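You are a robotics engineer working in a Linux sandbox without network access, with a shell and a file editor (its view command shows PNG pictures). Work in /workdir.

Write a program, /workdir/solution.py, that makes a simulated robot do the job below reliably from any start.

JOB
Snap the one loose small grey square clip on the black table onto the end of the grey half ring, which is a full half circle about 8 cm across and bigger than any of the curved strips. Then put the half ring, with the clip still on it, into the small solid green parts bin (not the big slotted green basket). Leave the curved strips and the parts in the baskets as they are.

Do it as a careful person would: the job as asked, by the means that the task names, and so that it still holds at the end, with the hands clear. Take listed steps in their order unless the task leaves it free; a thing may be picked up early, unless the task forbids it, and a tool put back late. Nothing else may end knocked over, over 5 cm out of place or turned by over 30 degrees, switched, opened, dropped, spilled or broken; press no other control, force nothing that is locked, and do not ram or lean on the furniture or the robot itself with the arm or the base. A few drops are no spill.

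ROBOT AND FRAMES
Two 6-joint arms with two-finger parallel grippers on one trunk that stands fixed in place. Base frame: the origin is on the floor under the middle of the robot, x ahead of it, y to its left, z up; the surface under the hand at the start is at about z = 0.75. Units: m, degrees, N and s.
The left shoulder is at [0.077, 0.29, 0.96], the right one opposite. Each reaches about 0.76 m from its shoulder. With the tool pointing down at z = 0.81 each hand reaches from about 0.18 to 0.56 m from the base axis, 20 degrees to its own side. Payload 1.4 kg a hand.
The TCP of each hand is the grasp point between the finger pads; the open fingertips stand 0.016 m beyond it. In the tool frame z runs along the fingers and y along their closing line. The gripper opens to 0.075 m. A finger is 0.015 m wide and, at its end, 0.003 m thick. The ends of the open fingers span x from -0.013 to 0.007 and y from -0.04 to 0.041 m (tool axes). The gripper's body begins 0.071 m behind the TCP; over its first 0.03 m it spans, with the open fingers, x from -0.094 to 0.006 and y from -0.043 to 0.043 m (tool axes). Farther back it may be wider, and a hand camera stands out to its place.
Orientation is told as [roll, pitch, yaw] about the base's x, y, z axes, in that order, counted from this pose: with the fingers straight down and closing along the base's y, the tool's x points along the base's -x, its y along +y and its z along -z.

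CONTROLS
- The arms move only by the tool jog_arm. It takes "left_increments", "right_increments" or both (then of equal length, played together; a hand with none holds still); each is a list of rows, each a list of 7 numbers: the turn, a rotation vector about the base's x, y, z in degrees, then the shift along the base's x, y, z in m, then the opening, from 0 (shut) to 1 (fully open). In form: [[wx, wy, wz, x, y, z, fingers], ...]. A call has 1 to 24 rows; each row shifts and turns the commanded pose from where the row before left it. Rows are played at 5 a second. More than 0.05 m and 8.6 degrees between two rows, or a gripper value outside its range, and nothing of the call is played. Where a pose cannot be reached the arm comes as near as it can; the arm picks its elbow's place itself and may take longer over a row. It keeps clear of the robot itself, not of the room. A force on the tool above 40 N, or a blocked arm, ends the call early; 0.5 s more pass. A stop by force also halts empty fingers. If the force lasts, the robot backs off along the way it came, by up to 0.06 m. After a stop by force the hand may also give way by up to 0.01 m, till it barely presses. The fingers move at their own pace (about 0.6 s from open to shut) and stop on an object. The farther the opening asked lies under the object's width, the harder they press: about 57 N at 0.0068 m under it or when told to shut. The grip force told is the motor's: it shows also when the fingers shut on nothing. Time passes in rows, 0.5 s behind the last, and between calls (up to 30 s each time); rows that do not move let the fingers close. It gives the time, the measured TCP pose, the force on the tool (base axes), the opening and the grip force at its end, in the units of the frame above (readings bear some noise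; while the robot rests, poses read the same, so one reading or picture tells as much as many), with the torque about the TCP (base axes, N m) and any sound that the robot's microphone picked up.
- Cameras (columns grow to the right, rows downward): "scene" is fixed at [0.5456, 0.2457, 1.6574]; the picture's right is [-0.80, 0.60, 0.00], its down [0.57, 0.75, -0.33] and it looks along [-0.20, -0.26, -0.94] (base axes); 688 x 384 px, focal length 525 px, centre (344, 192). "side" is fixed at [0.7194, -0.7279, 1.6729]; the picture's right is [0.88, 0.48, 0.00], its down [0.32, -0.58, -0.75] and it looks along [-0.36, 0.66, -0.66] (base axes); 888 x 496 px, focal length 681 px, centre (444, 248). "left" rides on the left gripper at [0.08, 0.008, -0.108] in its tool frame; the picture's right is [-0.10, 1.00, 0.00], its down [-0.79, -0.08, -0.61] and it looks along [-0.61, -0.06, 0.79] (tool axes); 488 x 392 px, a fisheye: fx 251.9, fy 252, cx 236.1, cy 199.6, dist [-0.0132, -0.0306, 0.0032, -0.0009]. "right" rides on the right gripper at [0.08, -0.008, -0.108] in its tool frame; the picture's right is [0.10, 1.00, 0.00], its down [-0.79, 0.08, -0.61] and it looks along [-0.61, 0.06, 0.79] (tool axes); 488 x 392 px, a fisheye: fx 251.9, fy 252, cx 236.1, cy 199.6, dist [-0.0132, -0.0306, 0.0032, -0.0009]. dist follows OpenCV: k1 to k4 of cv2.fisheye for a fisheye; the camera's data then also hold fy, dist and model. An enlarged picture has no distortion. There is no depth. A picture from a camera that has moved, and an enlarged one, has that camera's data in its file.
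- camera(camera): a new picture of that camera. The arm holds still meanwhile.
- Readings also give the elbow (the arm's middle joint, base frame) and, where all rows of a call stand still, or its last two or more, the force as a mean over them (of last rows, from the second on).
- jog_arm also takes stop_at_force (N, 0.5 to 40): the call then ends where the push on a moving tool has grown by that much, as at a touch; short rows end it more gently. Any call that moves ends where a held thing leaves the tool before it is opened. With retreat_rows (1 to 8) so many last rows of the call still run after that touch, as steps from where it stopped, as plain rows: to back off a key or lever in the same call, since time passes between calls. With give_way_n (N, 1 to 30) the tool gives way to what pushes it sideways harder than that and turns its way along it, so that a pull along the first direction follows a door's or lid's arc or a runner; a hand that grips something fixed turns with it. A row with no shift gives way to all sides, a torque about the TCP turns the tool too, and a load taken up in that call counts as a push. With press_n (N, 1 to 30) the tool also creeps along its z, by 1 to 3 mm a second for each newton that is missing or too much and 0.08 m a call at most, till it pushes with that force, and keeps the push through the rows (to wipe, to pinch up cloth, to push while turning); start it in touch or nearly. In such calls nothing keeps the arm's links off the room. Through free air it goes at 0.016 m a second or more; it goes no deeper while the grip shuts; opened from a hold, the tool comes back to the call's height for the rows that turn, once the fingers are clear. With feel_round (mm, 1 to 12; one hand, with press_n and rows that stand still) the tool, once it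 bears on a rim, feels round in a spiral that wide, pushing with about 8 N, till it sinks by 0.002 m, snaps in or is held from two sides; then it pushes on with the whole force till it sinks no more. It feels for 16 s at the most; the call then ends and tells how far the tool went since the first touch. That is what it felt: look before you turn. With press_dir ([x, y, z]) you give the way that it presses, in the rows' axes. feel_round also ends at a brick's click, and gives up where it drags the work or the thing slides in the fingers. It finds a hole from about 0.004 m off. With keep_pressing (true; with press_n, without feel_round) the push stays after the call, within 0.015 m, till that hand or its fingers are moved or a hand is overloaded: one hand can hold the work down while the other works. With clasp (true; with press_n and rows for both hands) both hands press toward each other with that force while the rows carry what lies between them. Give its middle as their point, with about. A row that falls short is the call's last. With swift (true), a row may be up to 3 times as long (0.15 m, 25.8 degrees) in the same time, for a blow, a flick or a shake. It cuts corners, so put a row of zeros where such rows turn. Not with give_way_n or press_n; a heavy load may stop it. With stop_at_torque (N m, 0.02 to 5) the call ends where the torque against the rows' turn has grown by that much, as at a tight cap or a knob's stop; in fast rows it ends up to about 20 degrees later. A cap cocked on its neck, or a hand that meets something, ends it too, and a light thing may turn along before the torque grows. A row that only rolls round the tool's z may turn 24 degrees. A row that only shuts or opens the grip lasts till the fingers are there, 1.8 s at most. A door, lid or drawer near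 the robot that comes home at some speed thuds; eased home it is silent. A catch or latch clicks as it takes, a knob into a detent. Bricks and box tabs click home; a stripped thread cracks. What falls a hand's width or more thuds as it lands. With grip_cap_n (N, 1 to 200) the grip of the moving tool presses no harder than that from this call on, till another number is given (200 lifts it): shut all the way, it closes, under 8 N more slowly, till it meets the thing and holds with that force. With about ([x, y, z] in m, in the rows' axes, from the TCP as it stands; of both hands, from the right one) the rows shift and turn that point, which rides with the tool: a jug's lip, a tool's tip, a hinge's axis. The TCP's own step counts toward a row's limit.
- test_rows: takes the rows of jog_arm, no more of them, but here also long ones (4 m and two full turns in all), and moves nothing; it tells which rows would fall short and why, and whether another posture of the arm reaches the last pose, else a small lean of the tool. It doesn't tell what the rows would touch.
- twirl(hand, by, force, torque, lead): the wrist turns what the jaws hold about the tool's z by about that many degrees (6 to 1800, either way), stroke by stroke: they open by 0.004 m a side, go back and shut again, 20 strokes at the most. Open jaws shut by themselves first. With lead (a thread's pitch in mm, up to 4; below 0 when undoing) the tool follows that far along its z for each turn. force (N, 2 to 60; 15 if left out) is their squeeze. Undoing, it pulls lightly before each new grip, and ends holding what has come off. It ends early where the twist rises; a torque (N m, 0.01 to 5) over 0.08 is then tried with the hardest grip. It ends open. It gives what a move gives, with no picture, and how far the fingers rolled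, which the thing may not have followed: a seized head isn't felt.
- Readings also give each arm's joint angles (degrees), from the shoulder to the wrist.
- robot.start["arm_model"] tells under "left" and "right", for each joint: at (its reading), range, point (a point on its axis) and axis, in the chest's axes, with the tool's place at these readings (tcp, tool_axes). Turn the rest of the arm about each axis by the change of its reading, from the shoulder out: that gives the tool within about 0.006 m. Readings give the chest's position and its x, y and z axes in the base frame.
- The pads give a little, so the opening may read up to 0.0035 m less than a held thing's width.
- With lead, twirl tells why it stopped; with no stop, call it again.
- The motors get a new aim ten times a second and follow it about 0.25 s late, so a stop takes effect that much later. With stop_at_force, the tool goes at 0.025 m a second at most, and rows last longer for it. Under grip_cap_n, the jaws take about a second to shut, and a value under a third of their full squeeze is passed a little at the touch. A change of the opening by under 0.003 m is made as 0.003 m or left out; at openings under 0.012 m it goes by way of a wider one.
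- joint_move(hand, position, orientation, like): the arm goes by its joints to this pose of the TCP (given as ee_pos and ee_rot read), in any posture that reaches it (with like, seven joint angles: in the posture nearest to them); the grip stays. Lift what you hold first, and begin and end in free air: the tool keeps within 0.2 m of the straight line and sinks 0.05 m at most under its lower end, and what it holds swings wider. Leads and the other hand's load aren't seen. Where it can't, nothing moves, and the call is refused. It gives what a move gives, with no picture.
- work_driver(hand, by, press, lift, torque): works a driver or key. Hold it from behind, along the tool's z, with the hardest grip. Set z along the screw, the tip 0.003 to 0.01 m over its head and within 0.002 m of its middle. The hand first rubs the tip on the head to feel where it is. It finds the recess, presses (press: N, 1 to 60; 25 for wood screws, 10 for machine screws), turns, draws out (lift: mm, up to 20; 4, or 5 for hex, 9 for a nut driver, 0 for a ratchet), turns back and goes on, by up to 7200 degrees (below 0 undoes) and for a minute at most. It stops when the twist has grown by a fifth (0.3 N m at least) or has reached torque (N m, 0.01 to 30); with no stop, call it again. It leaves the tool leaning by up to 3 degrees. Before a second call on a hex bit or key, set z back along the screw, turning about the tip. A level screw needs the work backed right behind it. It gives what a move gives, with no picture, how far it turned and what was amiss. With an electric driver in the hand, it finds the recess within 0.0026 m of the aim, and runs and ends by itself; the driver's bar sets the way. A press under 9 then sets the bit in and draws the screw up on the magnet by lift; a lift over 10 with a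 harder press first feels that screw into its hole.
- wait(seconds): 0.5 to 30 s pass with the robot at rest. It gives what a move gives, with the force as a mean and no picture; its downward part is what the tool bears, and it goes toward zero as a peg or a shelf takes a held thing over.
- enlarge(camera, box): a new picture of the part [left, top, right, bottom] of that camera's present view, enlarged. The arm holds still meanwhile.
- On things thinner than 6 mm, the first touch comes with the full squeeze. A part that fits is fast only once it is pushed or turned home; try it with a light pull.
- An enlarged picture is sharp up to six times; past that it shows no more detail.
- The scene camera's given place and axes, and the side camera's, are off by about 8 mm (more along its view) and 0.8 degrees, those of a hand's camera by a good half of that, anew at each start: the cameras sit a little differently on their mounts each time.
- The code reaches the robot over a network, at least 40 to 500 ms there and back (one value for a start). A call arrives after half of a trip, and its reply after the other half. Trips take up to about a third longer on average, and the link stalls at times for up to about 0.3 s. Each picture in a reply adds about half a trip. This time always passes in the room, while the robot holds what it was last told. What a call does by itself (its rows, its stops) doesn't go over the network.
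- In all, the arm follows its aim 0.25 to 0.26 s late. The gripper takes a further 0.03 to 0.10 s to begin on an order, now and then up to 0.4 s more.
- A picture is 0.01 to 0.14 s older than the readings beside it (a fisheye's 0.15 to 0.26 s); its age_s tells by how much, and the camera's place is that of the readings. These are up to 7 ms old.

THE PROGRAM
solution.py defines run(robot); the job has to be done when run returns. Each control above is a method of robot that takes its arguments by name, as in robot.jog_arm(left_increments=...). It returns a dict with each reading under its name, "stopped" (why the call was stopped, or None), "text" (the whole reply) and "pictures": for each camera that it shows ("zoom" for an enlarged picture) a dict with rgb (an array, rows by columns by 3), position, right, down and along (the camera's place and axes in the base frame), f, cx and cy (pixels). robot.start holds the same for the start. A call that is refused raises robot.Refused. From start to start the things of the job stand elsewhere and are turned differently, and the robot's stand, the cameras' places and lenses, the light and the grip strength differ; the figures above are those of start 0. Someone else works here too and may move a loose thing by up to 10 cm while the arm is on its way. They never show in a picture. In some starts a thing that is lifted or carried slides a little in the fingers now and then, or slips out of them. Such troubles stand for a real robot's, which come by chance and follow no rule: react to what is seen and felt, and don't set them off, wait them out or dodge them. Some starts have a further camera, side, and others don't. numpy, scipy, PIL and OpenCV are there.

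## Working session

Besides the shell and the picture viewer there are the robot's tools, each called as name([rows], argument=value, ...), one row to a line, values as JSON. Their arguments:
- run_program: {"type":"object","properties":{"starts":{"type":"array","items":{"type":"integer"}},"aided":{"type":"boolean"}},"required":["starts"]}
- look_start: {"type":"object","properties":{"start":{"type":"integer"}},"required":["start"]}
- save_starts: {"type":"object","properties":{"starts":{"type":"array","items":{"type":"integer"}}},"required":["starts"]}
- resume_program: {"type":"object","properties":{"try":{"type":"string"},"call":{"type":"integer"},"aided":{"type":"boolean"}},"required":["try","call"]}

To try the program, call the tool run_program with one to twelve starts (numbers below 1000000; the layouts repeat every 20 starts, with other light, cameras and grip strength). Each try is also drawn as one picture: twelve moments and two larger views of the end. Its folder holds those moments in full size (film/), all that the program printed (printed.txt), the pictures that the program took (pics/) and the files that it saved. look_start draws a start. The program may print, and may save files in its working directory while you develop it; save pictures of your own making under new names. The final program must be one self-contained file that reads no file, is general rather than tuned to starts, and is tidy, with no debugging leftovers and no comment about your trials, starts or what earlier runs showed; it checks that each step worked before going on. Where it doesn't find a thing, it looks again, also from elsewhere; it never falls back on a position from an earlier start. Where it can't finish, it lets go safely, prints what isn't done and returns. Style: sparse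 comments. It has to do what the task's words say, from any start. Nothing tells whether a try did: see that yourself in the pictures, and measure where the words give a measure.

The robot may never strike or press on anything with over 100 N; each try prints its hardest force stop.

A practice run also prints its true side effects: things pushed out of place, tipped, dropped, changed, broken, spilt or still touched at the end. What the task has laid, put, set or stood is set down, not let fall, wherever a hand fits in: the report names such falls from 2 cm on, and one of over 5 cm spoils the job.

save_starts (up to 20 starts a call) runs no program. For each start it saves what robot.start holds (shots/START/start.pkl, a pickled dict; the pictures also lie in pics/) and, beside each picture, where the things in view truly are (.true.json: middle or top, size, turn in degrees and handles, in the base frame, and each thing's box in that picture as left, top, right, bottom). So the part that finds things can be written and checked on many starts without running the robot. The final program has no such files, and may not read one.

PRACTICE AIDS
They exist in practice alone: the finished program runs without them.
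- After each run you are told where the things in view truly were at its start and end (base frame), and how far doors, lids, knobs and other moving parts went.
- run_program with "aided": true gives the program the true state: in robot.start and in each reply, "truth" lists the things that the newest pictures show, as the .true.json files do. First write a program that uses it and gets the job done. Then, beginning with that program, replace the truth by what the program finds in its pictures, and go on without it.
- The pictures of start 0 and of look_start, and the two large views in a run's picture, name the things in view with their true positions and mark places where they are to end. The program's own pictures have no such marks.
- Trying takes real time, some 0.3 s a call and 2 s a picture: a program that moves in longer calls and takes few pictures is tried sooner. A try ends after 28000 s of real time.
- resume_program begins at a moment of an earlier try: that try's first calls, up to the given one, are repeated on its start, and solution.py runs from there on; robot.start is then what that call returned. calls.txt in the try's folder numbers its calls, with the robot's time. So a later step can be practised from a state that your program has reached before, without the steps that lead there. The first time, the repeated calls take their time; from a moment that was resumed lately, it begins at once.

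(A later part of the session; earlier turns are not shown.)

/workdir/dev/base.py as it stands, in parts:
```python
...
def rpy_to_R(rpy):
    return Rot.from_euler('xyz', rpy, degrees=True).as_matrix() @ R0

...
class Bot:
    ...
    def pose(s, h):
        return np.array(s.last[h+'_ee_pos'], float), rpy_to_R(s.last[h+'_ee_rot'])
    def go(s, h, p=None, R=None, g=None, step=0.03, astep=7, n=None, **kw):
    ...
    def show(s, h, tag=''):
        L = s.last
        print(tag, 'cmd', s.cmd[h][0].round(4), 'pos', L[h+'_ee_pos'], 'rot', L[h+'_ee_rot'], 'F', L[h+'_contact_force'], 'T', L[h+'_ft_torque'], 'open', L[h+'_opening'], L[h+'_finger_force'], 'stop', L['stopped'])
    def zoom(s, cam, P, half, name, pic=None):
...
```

run_program(starts=[0], aided=true)

```text
start 0: the program ran to its end; ended at 32 s after 33 calls; force stops 0; side effects: none; picture: runs/002_start0/film.png
truly, at the start (base frame, m): half ring middle [0.402, -0.025, 0.754], turned -103.0 degrees; green spare bin middle [0.527, 0.166, 0.787], turned -178.0 degrees; grey clip middle [0.377, -0.17, 0.752], turned -90.0 degrees; counter key middle [0.429, -0.29, 0.808], slid to -0.0 (shut 0.0, open 0.006); tally counter middle [0.425, -0.29, 0.773], turned -90.0 degrees; reset knob middle [0.427, -0.319, 0.78], turned to -0.0 degrees (shut 0.0, open 360.0)
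truly, at the end (base frame, m): half ring middle [0.402, -0.025, 0.754], turned -103.0 degrees; green spare bin middle [0.527, 0.166, 0.787], turned -178.0 degrees; grey clip middle [0.377, -0.17, 0.752], turned -90.0 degrees; counter key middle [0.429, -0.29, 0.808], slid to -0.0 (shut 0.0, open 0.006); tally counter middle [0.425, -0.29, 0.773], turned -90.0 degrees; curved strip middle [0.682, 0.041, 0.751], turned -147.0 degrees; reset knob middle [0.427, -0.319, 0.78], turned to -0.0 degrees (shut 0.0, open 360.0); curved strip middle [0.744, 0.004, 0.76], turned 150.0 degrees; short curved strip middle [0.729, 0.083, 0.754], turned 159.0 degrees; long curved strip middle [0.737, 0.059, 0.767], turned 125.0 degrees; short curved strip middle [0.745, 0.025, 0.756], turned -32.0 degrees; short curved strip middle [0.743, 0.043, 0.756], turned -37.0 degrees; short curved strip middle [0.722, 0.118, 0.756], turned 145.0 degrees; short curved strip middle [0.748, -0.028, 0.751], turned 18.0 degrees; small screwdriver middle [0.666, -0.235, 0.757], turned -140.0 degrees; short curved strip middle [0.751, 0.052, 0.764], turned -99.0 degrees
truly, parts that move: counter key slides from 0 (shut) to 6 (open) mm: -0 at the start, -0 to -0 on the way, -0 at the end; reset knob turns from 0 (shut) to 360 (open) degrees: -0 at the start, -0 to -0 on the way, -0 at the end; parts scale tare button slides from 0 (shut) to 2 (open) mm: -0 at the start, -0 to -0 on the way, -0 at the end
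]
left_elbow: [0.1, 0.293, 1.2231]
right_ee_pos: [0.3782, -0.1701, 0.797]
right_ee_rot: [-0.3, -0.4, 59.8]
right_contact_force: [-2.3, -1.9, 1.8]
right_ft_torque: [-0.09, 0.05, 0.01]
right_opening: 0.075
right_finger_force: 0.0
right_joint angles: [26.3, 34.2, 0.0, 103.5, 41.8, 90.0, -33.5]
right_elbow: [0.2109, -0.225, 1.1781]
right joints allow a turn about the tool's z of: [160.0, -80.0]
chest position: [-0.0002, -0.0, 0.9598]
chest axes: [[1.0, 0.0, 0.0], [0.0, 1.0, 0.0], [0.0, 0.0, 1.0]] []
 cmd [ 0.377 -0.17   0.792] pos [0.3782, -0.1701, 0.797] rot [-0.3, -0.4, 59.8] F [-2.3, -1.9, 1.8] T [-0.09, 0.05, 0.01] open 0.075 0.0 stop None
{'position': array([ 0.3438, -0.2436,  0.9043]), 'right': array([-0.9088,  0.4173, -0.0053]), 'down': array([0.3257, 0.7171, 0.6161]), 'along': array([ 0.2608,  0.5583, -0.7876]), 'f': 1455.8, 'cx': 232.0, 'cy': 514.6, 'age_s': 0.177, 'rgb': (488, 488, 3)}
clock: 17.4
left_ee_pos: [0.3009, 0.2498, 0.9994]
left_ee_rot: [0.0, 0.6, -0.1]
left_contact_force: [3.3, 0.2, 1.7]
left_ft_torque: [0.05, 0.01, 0.04]
left_opening: 0.075
left_finger_force: 0.0
left_joint angles: [9.9, 4.4, 0.0, 95.7, 80.5, 89.8, 9.8]
left_elbow: [0.1, 0.293, 1.2231]
right_ee_pos: [0.3789, -0.1683, 0.7978]
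right_ee_rot: [0.3, -0.2, -59.5]
right_contact_force: [-0.5, -0.7, 1.5]
right_ft_torque: [-0.04, 0.04, 0.04]
right_opening: 0.075
right_finger_force: 0.0
right_joint angles: [15.4, 29.7, 0.0, 110.9, 39.1, 90.1, 74.9]
right_elbow: [0.2049, -0.2601, 1.1889]
right joints allow a turn about the tool's z of: [40.0, -200.0]
chest position: [-0.0002, -0.0, 0.9598]
chest axes: [[1.0, 0.0, 0.0], [0.0, 1.0, 0.0], [0.0, 0.0, 1.0]] []
 cmd [ 0.377 -0.17   0.792] pos [0.3789, -0.1683, 0.7978] rot [0.3, -0.2, -59.5] F [-0.5, -0.7, 1.5] T [-0.04, 0.04, 0.04] open 0.075 0.0 stop None
{'position': array([ 0.331 , -0.1038,  0.9053]), 'right': array([0.8081, 0.5891, 0.0029]), 'down': array([ 0.4633, -0.6385,  0.6146]), 'along': array([ 0.3639, -0.4952, -0.7889]), 'f': 1451.1, 'cx': 268.9, 'cy': 520.0, 'age_s': 0.182, 'rgb': (488, 488, 3)}
 cmd [ 0.402 -0.025  0.804] pos [0.405, -0.0238, 0.8103] rot [0.5, -0.3, -0.3] F [5.4, 3.5, 0.2] T [0.01, 0.09, -0.08] open 0.075 0.1 stop None
 cmd [ 0.402 -0.025  0.804] pos [0.4042, -0.0243, 0.8112] rot [-0.4, -0.6, 79.9] F [1.9, 1.9, 0.9] T [-0.06, 0.05, -0.01] open 0.075 0.1 stop None
 cmd [ 0.402 -0.025  0.804] pos [0.4046, -0.0219, 0.8142] rot [0.9, 0.1, -59.7] F [-2.0, -1.7, 3.0] T [-0.05, 0.04, 0.05] open 0.075 0.0 stop None
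```

```bash
cd /workdir; ls runs/002_start0 runs/002_start0/*/; head -c 3500 runs/002_start0/printed.txt; cat runs/002_start0/calls.txt | head -40
cat > dev/mont.py <<'EOF'
import sys
from PIL import Image, ImageDraw
def mont(files, out, cols=3, size=None):
    ims=[Image.open(f).convert('RGB') if isinstance(f,str) else Image.fromarray(f) for f in files]
    if size: ims=[i.resize((int(i.width*size/max(i.size)),int(i.height*size/max(i.size))),Image.LANCZOS) for i in ims]
    W=max(i.width for i in ims);H=max(i.height for i in ims)
    rows=(len(ims)+cols-1)//cols
    M=Image.new('RGB',(W*min(cols,len(ims)),H*rows))
    for j,i in enumerate(ims):
        M.paste(i,((j%cols)*W,(j//cols)*H))
        if isinstance(files[j],str): ImageDraw.Draw(M).text(((j%cols)*W+3,(j//cols)*H+3),files[j].split('/')[-1],fill=(255,255,0))
    M.save(out)
if __name__=='__main__':
    mont(sys.argv[3:],sys.argv[1],int(sys.argv[2]))
EOF
cd runs/002_start0; python3 ../../dev/mont.py /tmp/a.png 3 r_clip?.png r_ring?.png; python3 ../../dev/mont.py /tmp/b.png 2 s*_clip.png s*_ring.png
```

```text
runs/002_start0:
calls.txt
film
film.png
pics
printed.txt
r_clip0.pkl
r_clip0.png
r_clip1.pkl
r_clip1.png
r_clip2.pkl
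r_clip2.png
r_ring0.pkl
r_ring0.png
r_ring1.pkl
r_ring1.png
r_ring2.pkl
r_ring2.png
scene_clip.pkl
scene_clip.png
scene_ring.pkl
scene_ring.png
side_clip.pkl
side_clip.png
side_ring.pkl
side_ring.png
solution.py

runs/002_start0/film/:
00_0s.png
01_0s.png
02_0s.png
03_1s.png
04_6s.png
05_12s.png
06_12s.png
07_17s.png
08_25s.png
09_31s.png
10_31s.png
11_32s.png

runs/002_start0/pics/:
000_left.json
000_left.png
000_right.json
000_right.png
000_scene.json
000_scene.png
000_side.json
000_side.png
001_scene.json
001_scene.png
002_zoom.json
002_zoom.png
003_scene.json
003_scene.png
004_zoom.json
004_zoom.png
005_side.json
005_side.png
006_zoom.json
006_zoom.png
007_side.json
007_side.png
008_zoom.json
008_zoom.png
013_right.json
013_right.png
014_zoom.json
014_zoom.png
018_right.json
018_right.png
019_zoom.json
019_zoom.png
023_right.json
023_right.png
024_zoom.json
024_zoom.png
027_right.json
027_right.png
028_zoom.json
028_zoom.png
032_right.json
032_right.png
033_zoom.json
033_zoom.png
037_right.json
037_right.png
038_zoom.json
038_zoom.png
[{'name': 'half ring', 'centre': [0.402, -0.025, 0.754], 'size': [0.007, 0.068, 0.047], 'yaw': -103.0, 'tilt': 90, 'foot_top_z': [0.75, 0.757]}, {'name': 'green spare bin', 'centre': [0.527, 0.166, 0.787], 'size': [0.11, 0.17, 0.075], 'yaw': -178.0, 'tilt': 0, 'foot_top_z': [0.75, 0.825], 'handles': [[0.524, 0.248, 0.787]]}, {'name': 'grey clip', 'centre': [0.377, -0.17, 0.752], 'size': [0.014, 0.004, 0.014], 'yaw': -90.0, 'tilt': 90, 'foot_top_z': [0.75, 0.754]}, {'name': 'counter key', 'centre': [0.429, -0.29, 0.808], 'handles': [[0.429, -0.29, 0.81]], 'moves': 'slides', 'axis': [0.0, 0.0, -1.0], 'now': -0.0, 'shut_open': [0.0, 0.006]}, {'name': 'tally counter', 'centre': [0.425, -0.29, 0.773], 'size': [0.066, 0.07, 0.046], 'yaw': -90.0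, 'tilt': 0, 'foot_top_z': [0.75, 0.796]}, {'name': 'reset knob', 'centre': [0.427, -0.319, 0.78], 'handles': [[0.427, -0.321, 0.78]], 'moves': 'turns', 'axis': [0.0, 1.0, 0.0], 'pivot': [0.427, -0.313, 0.78], 'now': -0.0, 'shut_open': [0.0, 360.0]}]
{'position': array([0.5456, 0.2457, 1.6574]), 'right': array([-0.7965,  0.6046,  0.    ]), 'down': array([ 0.5705,  0.7516, -0.331 ]), 'along': array([-0.2001, -0.2636, -0.9436]), 'f': 5037.6, 'cx': 939.2, 'cy': 748.8, 'age_s': 0.023, 'rgb': (384, 688, 3)}
{'position': array([ 0.7194, -0.7279,  1.6729]), 'right': array([0.8791, 0.4766, 0.    ]), 'down': array([ 0.3151, -0.5813, -0.7502]), 'along': array([-0.3575,  0.6596, -0.6612]), 'f': 8449.0, 'cx': 716.8, 'cy': -1736.0, 'age_s': 0.04, 'rgb': (496, 888, 3)}
clock: 7.5
left_ee_pos: [0.3011, 0.2497, 0.9994]
left_ee_rot: [0.0, 0.6, -0.1]
left_contact_force: [3.2, -0.7, 1.1]
left_ft_torque: [0.05, 0.04, 0.04]
left_opening: 0.075
left_finger_force: 0.1
left_joint angles: [9.9, 4.4, 0.0, 95.7, 80.5, 89.9, 9.9]
left_elbow: [0.1, 0.293, 1.2231]
right_ee_pos: [0.3791, -0.1673, 0.7966]
right_ee_rot: [-0.3, -0.7, 0.0]
right_contact_force: [2.8, 0.8, 1.5]
right_ft_torque: [-0.05, 0.05, 0.02]
right_opening: 0.075
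right_finger_force: 0.1
right_joint angles: [20.3, 35.4, 0.0, 101.5, 42.5, 90.5, 20.2]
right_elbow: [0.222, -0.2401, 1.1751]
right joints allow a turn about the tool's z of: [100.0, -140.0]
chest position: [-0.0002, -0.0, 0.9598]
chest axes: [[1.0, 0.0, 0.0], [0.0, 1.0, 0.0], [0.0, 0.0, 1.0]] []
 cmd [ 0.377 -0.17   0.792] pos [0.3791, -0.1673, 0.7966] rot [-0.3, -0.7, 0.0] F [2.8, 0.8, 1.5] T [-0.05, 0.05, 0.02] open 0.075 0.1 stop None
{'position': array([ 0.2978, -0.175 ,  0.9033]), 'right': array([-0.0976,  0.9952, -0.0062]), 'down': array([0.7801, 0.0804, 0.6205]), 'along': array([ 0.618 ,  0.0558, -0.7842]), 'f': 1448.8, 'cx': 263.0, 'cy': 531.7, 'age_s': 0.195, 'rgb': (488, 488, 3)}
clock: 11.6
left_ee_pos: [0.301, 0.2497, 0.9994]
left_ee_rot: [0.0, 0.6, -0.1]
left_contact_force: [2.4, -1.2, 1.2]
left_ft_torque: [0.05, 0.03, 0.01]
left_opening: 0.075
left_finger_force: 0.1
left_joint angles: [9.9, 4.4, 0.0, 95.7, 80.5, 89.9, 9.8]
left_elbow: [0.1, 0.293, 1.2231]
right_ee_pos: [0.3782, -0.1701, 0.797]
right_ee_rot: [-0.3, -0.4, 59.8]
right_contact_force: [-2.3, -1.9, 1.8]
right_ft_torque: [-0.09, 0.05, 0.01]
right_opening: 0.075
right_finger_force: 0.0
right_joint angles: [26.3, 34.2, 0.0, 103.5, 41.8, 90.0, -33.5]
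right_elbow: [0.2109, -0.225, 1.1781]
right joints allow a turn about the tool's z of: [160.0, -80.0]
chest position: [-0.0002, -0.0, 0.9598]
chest axes: [[1.0, 0.0, 0.0], [0.0, 1.0, 0.0], [0.0, 0.0, 1.0]] []
 cmd [ 0.377 -0.17   0.792] pos [0.3782, -0.1701, 0.797] rot [-0.3, -0.4, 59.8] F [-1 0.1 s camera
2 0.3 s enlarge
3 0.7 s camera
4 0.9 s enlarge
5 1.3 s camera
6 1.5 s enlarge
7 2.0 s camera
8 2.2 s enlarge
9 4.0 s jog_arm
10 6.4 s jog_arm
11 7.5 s jog_arm
12 7.6 s camera
13 7.8 s enlarge
14 10.4 s jog_arm
15 11.6 s jog_arm
16 11.7 s camera
17 11.9 s enlarge
18 16.4 s jog_arm
19 17.4 s jog_arm
20 17.6 s camera
21 17.8 s enlarge
22 20.4 s jog_arm
23 21.2 s jog_arm
24 21.4 s camera
25 21.6 s enlarge
26 24.8 s jog_arm
27 25.7 s jog_arm
28 25.8 s camera
29 26.0 s enlarge
30 31.0 s jog_arm
31 31.9 s jog_arm
32 32.1 s camera
33 32.3 s enlarge
```

View /tmp/a.png

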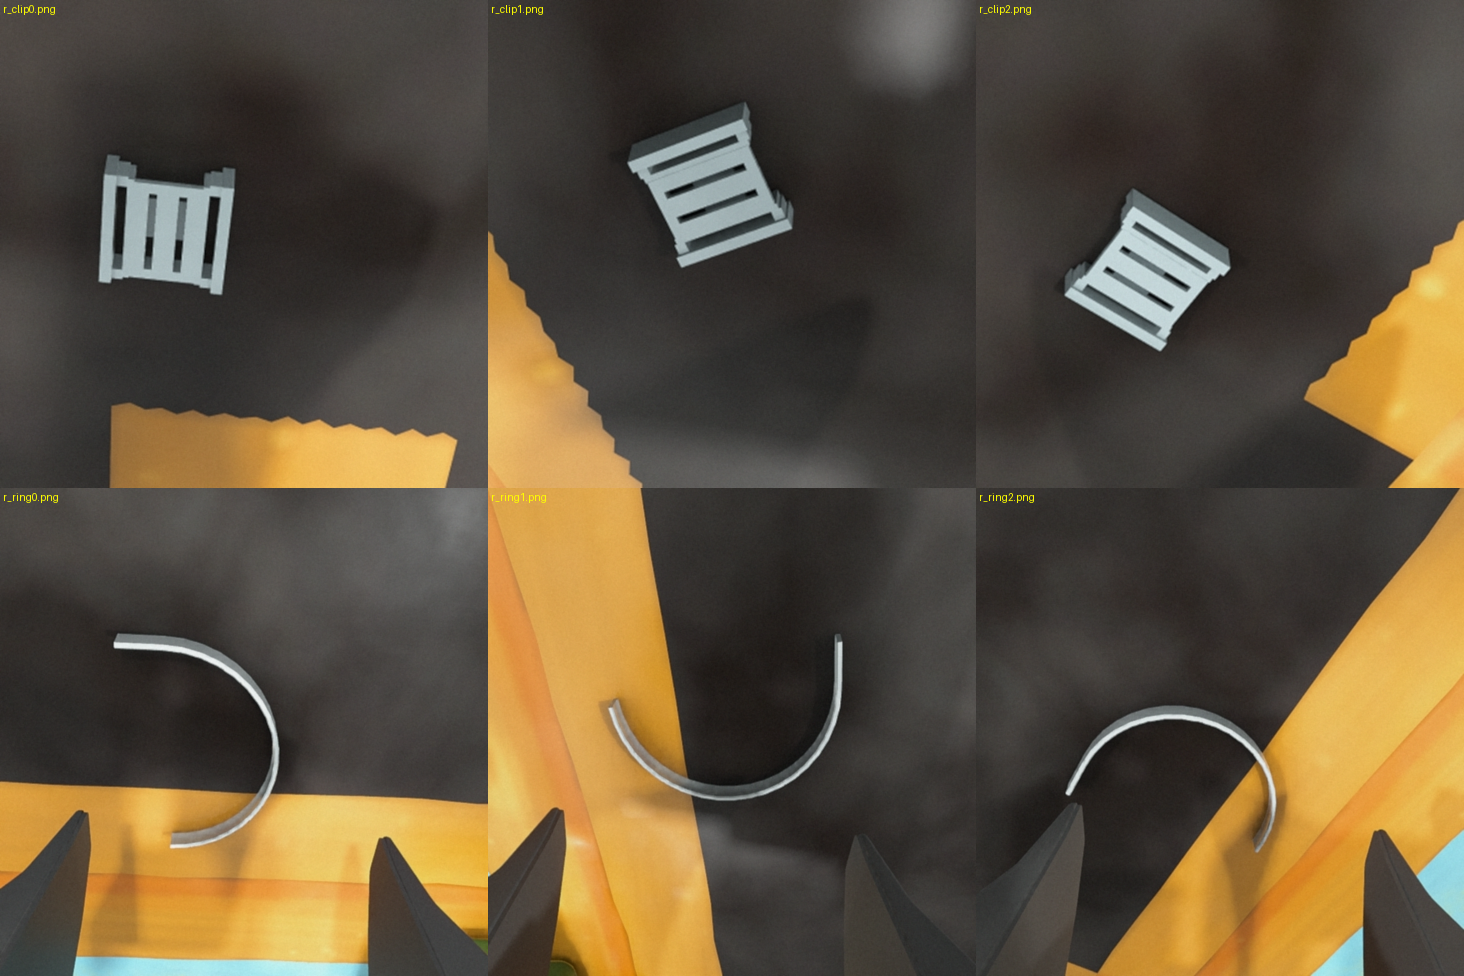

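View /tmp/b.png

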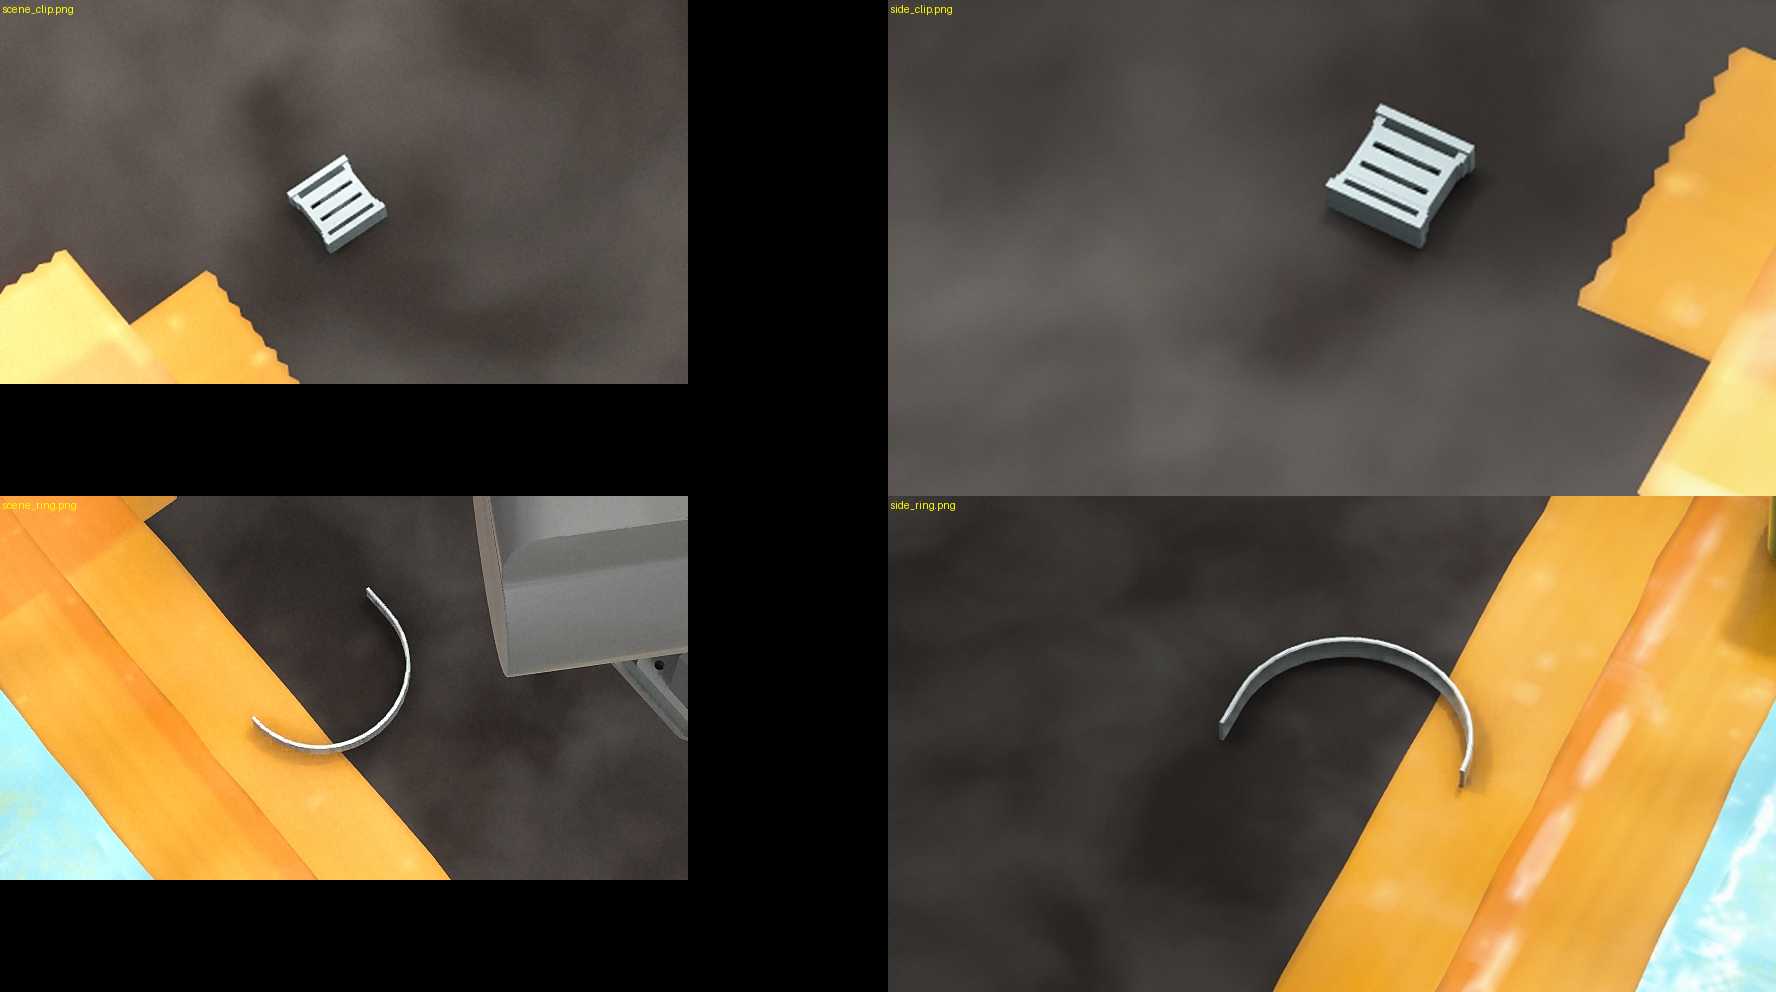

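```bash
cd /workdir; python3 -c "
from PIL import Image
from dev.mont import mont
import numpy as np
d='runs/002_start0/'
a=[np.array(Image.open(d+f).crop(b).resize((760,760),Image.BICUBIC)) for f,b in [('r_clip0.png',(75,130,265,320)),('r_clip1.png',(125,90,315,280)),('r_clip2.png',(75,175,265,365)),('side_clip.png',(420,80,610,270))]]
mont(a,'/tmp/a.png',2)
"
```

```text
(no output)
```

View /tmp/a.png

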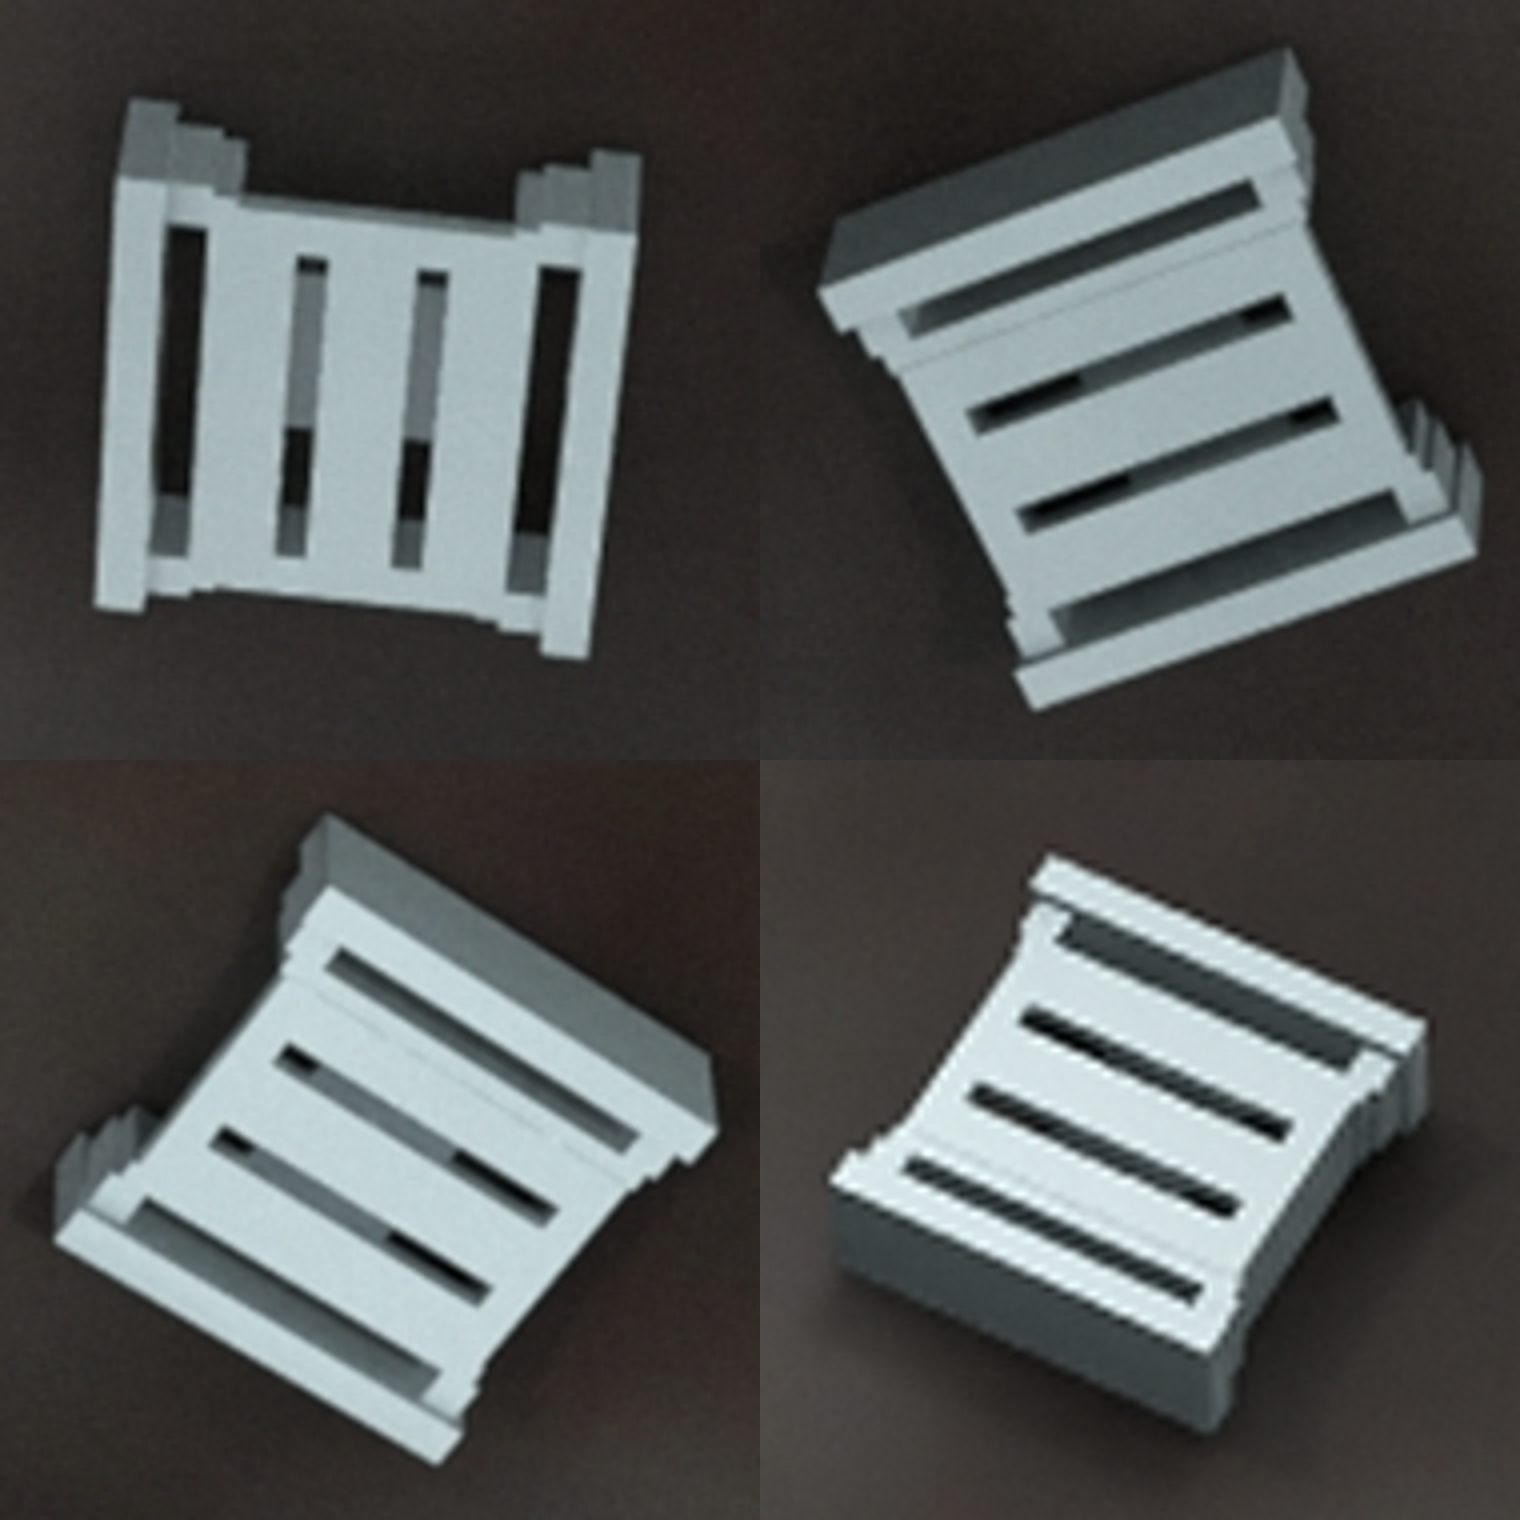

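View /workdir/runs/002_start0/film.png

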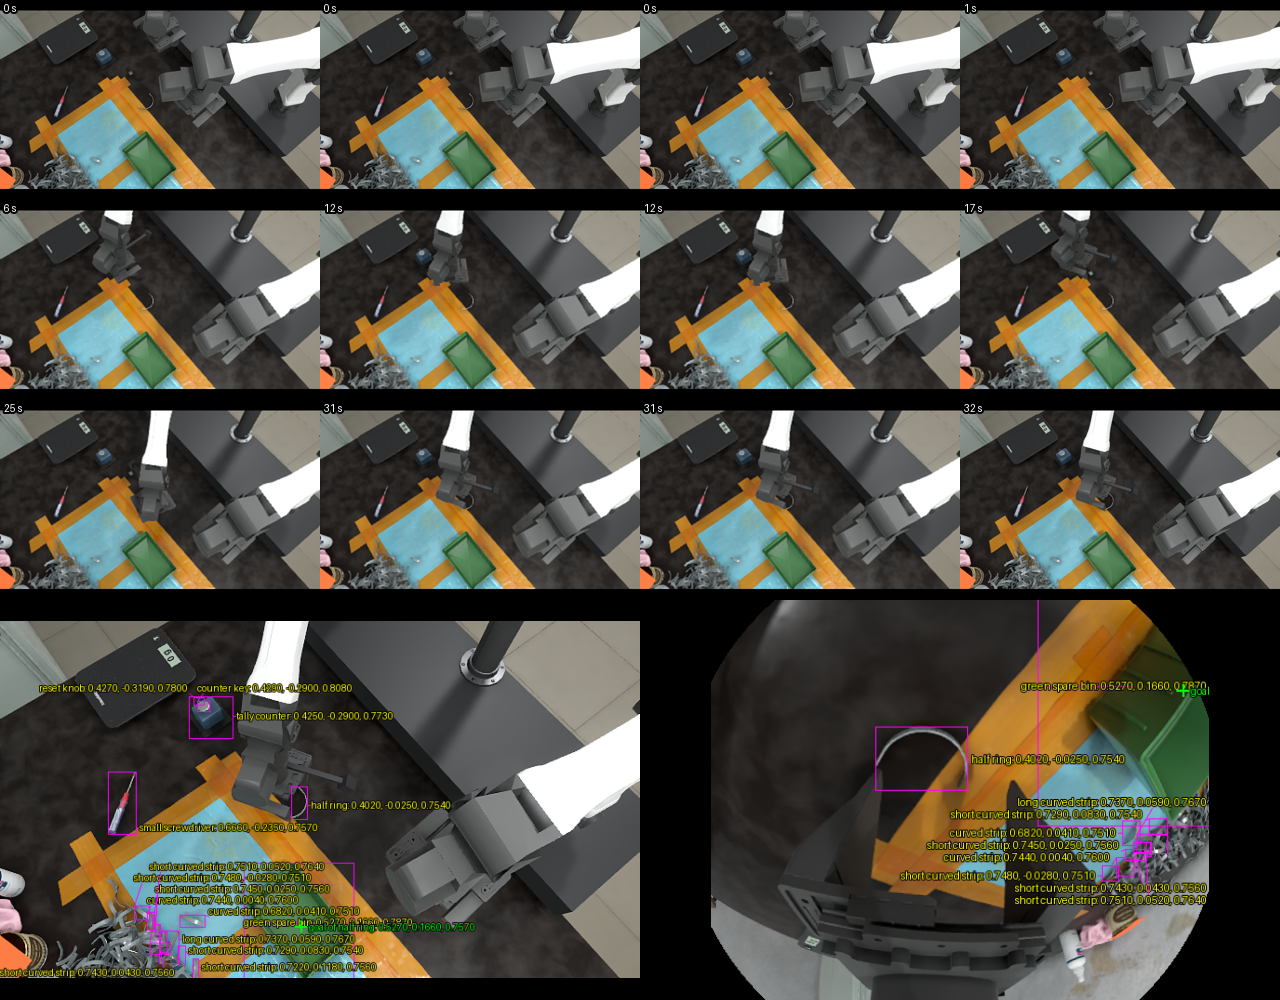

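```bash
cd /workdir; cat dev/base.py > solution.py; cat >> solution.py <<'EOF'

def run(robot):
    b = Bot(robot)
    b.go('left', [0.36, 0.12, 0.92], rpy_to_R([-45, 0, 0]))
    b.go('right', [0.36, -0.12, 0.92], rpy_to_R([45, 0, 0]))
    b.show('left'); b.show('right'); print(b.last['text'])
    b.go('left', [0.36, 0.05, 0.90])
    b.go('right', [0.38, -0.05, 0.90])
    for g in (1, 0.4, 0.19, 0):
        b.go('left', g=g, n=4); b.go('right', g=g, n=4)
        b.show('left'); b.show('right')
        for h in ('left', 'right'):
            p, R = b.pose(h)
            b.zoom(h, p+R[:, 2]*0.012, 90 if g == 1 else 41, f'{h}_own_{g}')
    b.go('left', [0.35, 0.005, 0.90])
    b.go('right', [0.385, -0.005, 0.90])
    b.show('left'); b.show('right'); print(b.last['text'])
    for h in ('left', 'right'):
        b.zoom(h, [0.37, 0, 0.89], 60, f'{h}_both')
    for c in ('scene', 'side'):
        b.zoom(c, [0.37, 0, 0.89], 30, f'{c}_both')
    b.go('left', [0.33, 0.05, 0.92])
    for ax in range(3):
        for d in [0.0005]*10+[-0.0005]*16+[0.0005]*6:
            p = b.cmd['right'][0].copy(); p[ax] += d
            b.go('right', p); b.show('right', f'ax{ax}')
EOF
```

```text
(no output)
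```

run_program(starts=[0], aided=true)

```text
start 0: the program ran to its end; ended at 110 s after 135 calls; force stops 0; side effects: none; picture: runs/003_start0/film.png
truly, at the start (base frame, m): half ring middle [0.402, -0.025, 0.754], turned -103.0 degrees; green spare bin middle [0.527, 0.166, 0.787], turned -178.0 degrees; grey clip middle [0.377, -0.17, 0.752], turned -90.0 degrees; counter key middle [0.429, -0.29, 0.808], slid to -0.0 (shut 0.0, open 0.006); tally counter middle [0.425, -0.29, 0.773], turned -90.0 degrees; reset knob middle [0.427, -0.319, 0.78], turned to -0.0 degrees (shut 0.0, open 360.0)
truly, at the end (base frame, m): half ring middle [0.402, -0.025, 0.754], turned -103.0 degrees; green spare bin middle [0.527, 0.166, 0.787], turned -178.0 degrees; grey clip middle [0.377, -0.17, 0.752], turned -90.0 degrees; counter key middle [0.429, -0.29, 0.808], slid to -0.0 (shut 0.0, open 0.006); tally counter middle [0.425, -0.29, 0.773], turned -90.0 degrees; curved strip middle [0.682, 0.041, 0.751], turned -147.0 degrees; reset knob middle [0.427, -0.319, 0.78], turned to -0.0 degrees (shut 0.0, open 360.0); short curved strip middle [0.729, 0.083, 0.754], turned 159.0 degrees; short curved strip middle [0.722, 0.118, 0.756], turned 145.0 degrees; long curved strip middle [0.737, 0.059, 0.767], turned 125.0 degrees; curved strip middle [0.744, 0.004, 0.76], turned 150.0 degrees; short curved strip middle [0.743, 0.043, 0.756], turned -37.0 degrees; short curved strip middle [0.745, 0.025, 0.756], turned -32.0 degrees; short curved strip middle [0.748, -0.028, 0.751], turned 18.0 degrees; short curved strip middle [0.751, 0.052, 0.764], turned -99.0 degrees; curved strip middle [0.753, 0.07, 0.756], turned -138.0 degrees
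truly, parts that move: counter key slides from 0 (shut) to 6 (open) mm: -0 at the start, -0 to -0 on the way, -0 at the end; reset knob turns from 0 (shut) to 360 (open) degrees: -0 at the start, -0 to -0 on the way, -0 at the end
.005  0.902] pos [0.3835, -0.0057, 0.8994] rot [44.9, 0.8, 0.2] F [0.0, -0.8, -1.4] T [0.04, -0.02, 0.06] open 0.0 39.7 stop None
ax2 cmd [ 0.385  -0.005   0.9015] pos [0.3835, -0.0056, 0.8995] rot [44.9, 0.8, 0.2] F [-0.9, 0.0, -0.6] T [0.04, 0.0, -0.01] open 0.0 39.7 stop None
ax2 cmd [ 0.385 -0.005  0.901] pos [0.3838, -0.006, 0.8998] rot [44.9, 0.7, 0.2] F [3.4, 1.3, -0.7] T [-0.02, 0.03, -0.02] open 0.0 39.9 stop None
ax2 cmd [ 0.385  -0.005   0.9005] pos [0.3836, -0.0057, 0.8997] rot [44.9, 0.7, 0.2] F [1.2, 0.7, 0.3] T [0.0, 0.02, 0.01] open 0.0 40.6 stop None
ax2 cmd [ 0.385 -0.005  0.9  ] pos [0.384, -0.0053, 0.8998] rot [45.0, 0.6, 0.2] F [-0.4, 0.4, 0.8] T [-0.01, 0.06, 0.02] open 0.0 40.5 stop None
ax2 cmd [ 0.385  -0.005   0.8995] pos [0.3839, -0.0052, 0.8998] rot [45.0, 0.5, 0.2] F [1.0, -0.1, 0.4] T [0.01, 0.05, 0.05] open 0.0 40.4 stop None
ax2 cmd [ 0.385 -0.005  0.899] pos [0.3838, -0.0052, 0.8998] rot [45.0, 0.5, 0.2] F [0.7, -0.7, 0.4] T [0.0, 0.03, 0.01] open 0.0 40.8 stop None
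ax2 cmd [ 0.385  -0.005   0.8985] pos [0.3843, -0.0055, 0.8998] rot [45.0, 0.5, 0.1] F [-0.2, 0.2, 0.1] T [-0.03, 0.06, -0.02] open 0.0 40.4 stop None
ax2 cmd [ 0.385 -0.005  0.898] pos [0.3843, -0.0052, 0.8999] rot [45.0, 0.5, 0.2] F [0.5, -0.1, 1.3] T [-0.04, 0.06, 0.03] open 0.0 40.3 stop None
ax2 cmd [ 0.385  -0.005   0.8975] pos [0.3848, -0.0047, 0.8997] rot [45.1, 0.3, 0.2] F [1.2, 0.3, -0.3] T [-0.01, 0.05, 0.02] open 0.0 39.9 stop None
ax2 cmd [ 0.385 -0.005  0.897] pos [0.3854, -0.0048, 0.8998] rot [45.2, 0.1, 0.2] F [0.7, 0.5, 0.9] T [0.04, 0.06, 0.02] open 0.0 40.2 stop None
ax2 cmd [ 0.385  -0.005   0.8975] pos [0.3857, -0.0051, 0.8998] rot [45.2, 0.1, 0.1] F [-3.2, 0.4, -0.1] T [0.04, 0.02, -0.02] open 0.0 40.3 stop None
ax2 cmd [ 0.385 -0.005  0.898] pos [0.3853, -0.0047, 0.8998] rot [45.2, 0.1, 0.2] F [-0.3, 0.3, 1.3] T [-0.01, 0.04, -0.02] open 0.0 40.6 stop None
ax2 cmd [ 0.385  -0.005   0.8985] pos [0.3855, -0.0048, 0.8998] rot [45.2, 0.1, 0.2] F [-0.7, -0.4, -0.7] T [0.04, -0.03, 0.02] open 0.0 40.3 stop None
ax2 cmd [ 0.385 -0.005  0.899] pos [0.3853, -0.0047, 0.8997] rot [45.2, 0.1, 0.2] F [-2.9, -0.9, -0.5] T [0.0, -0.04, 0.01] open 0.0 39.7 stop None
ax2 cmd [ 0.385  -0.005   0.8995] pos [0.3854, -0.0047, 0.8998] rot [45.2, 0.1, 0.2] F [-1.4, 1.1, 0.0] T [0.02, 0.02, 0.0] open 0.0 40.3 stop None
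ax2 cmd [ 0.385 -0.005  0.9  ] pos [0.3851, -0.0044, 0.8999] rot [45.2, 0.1, 0.2] F [0.1, 0.1, 0.7] T [0.05, -0.02, 0.05] open 0.0 40.2 stop None
```

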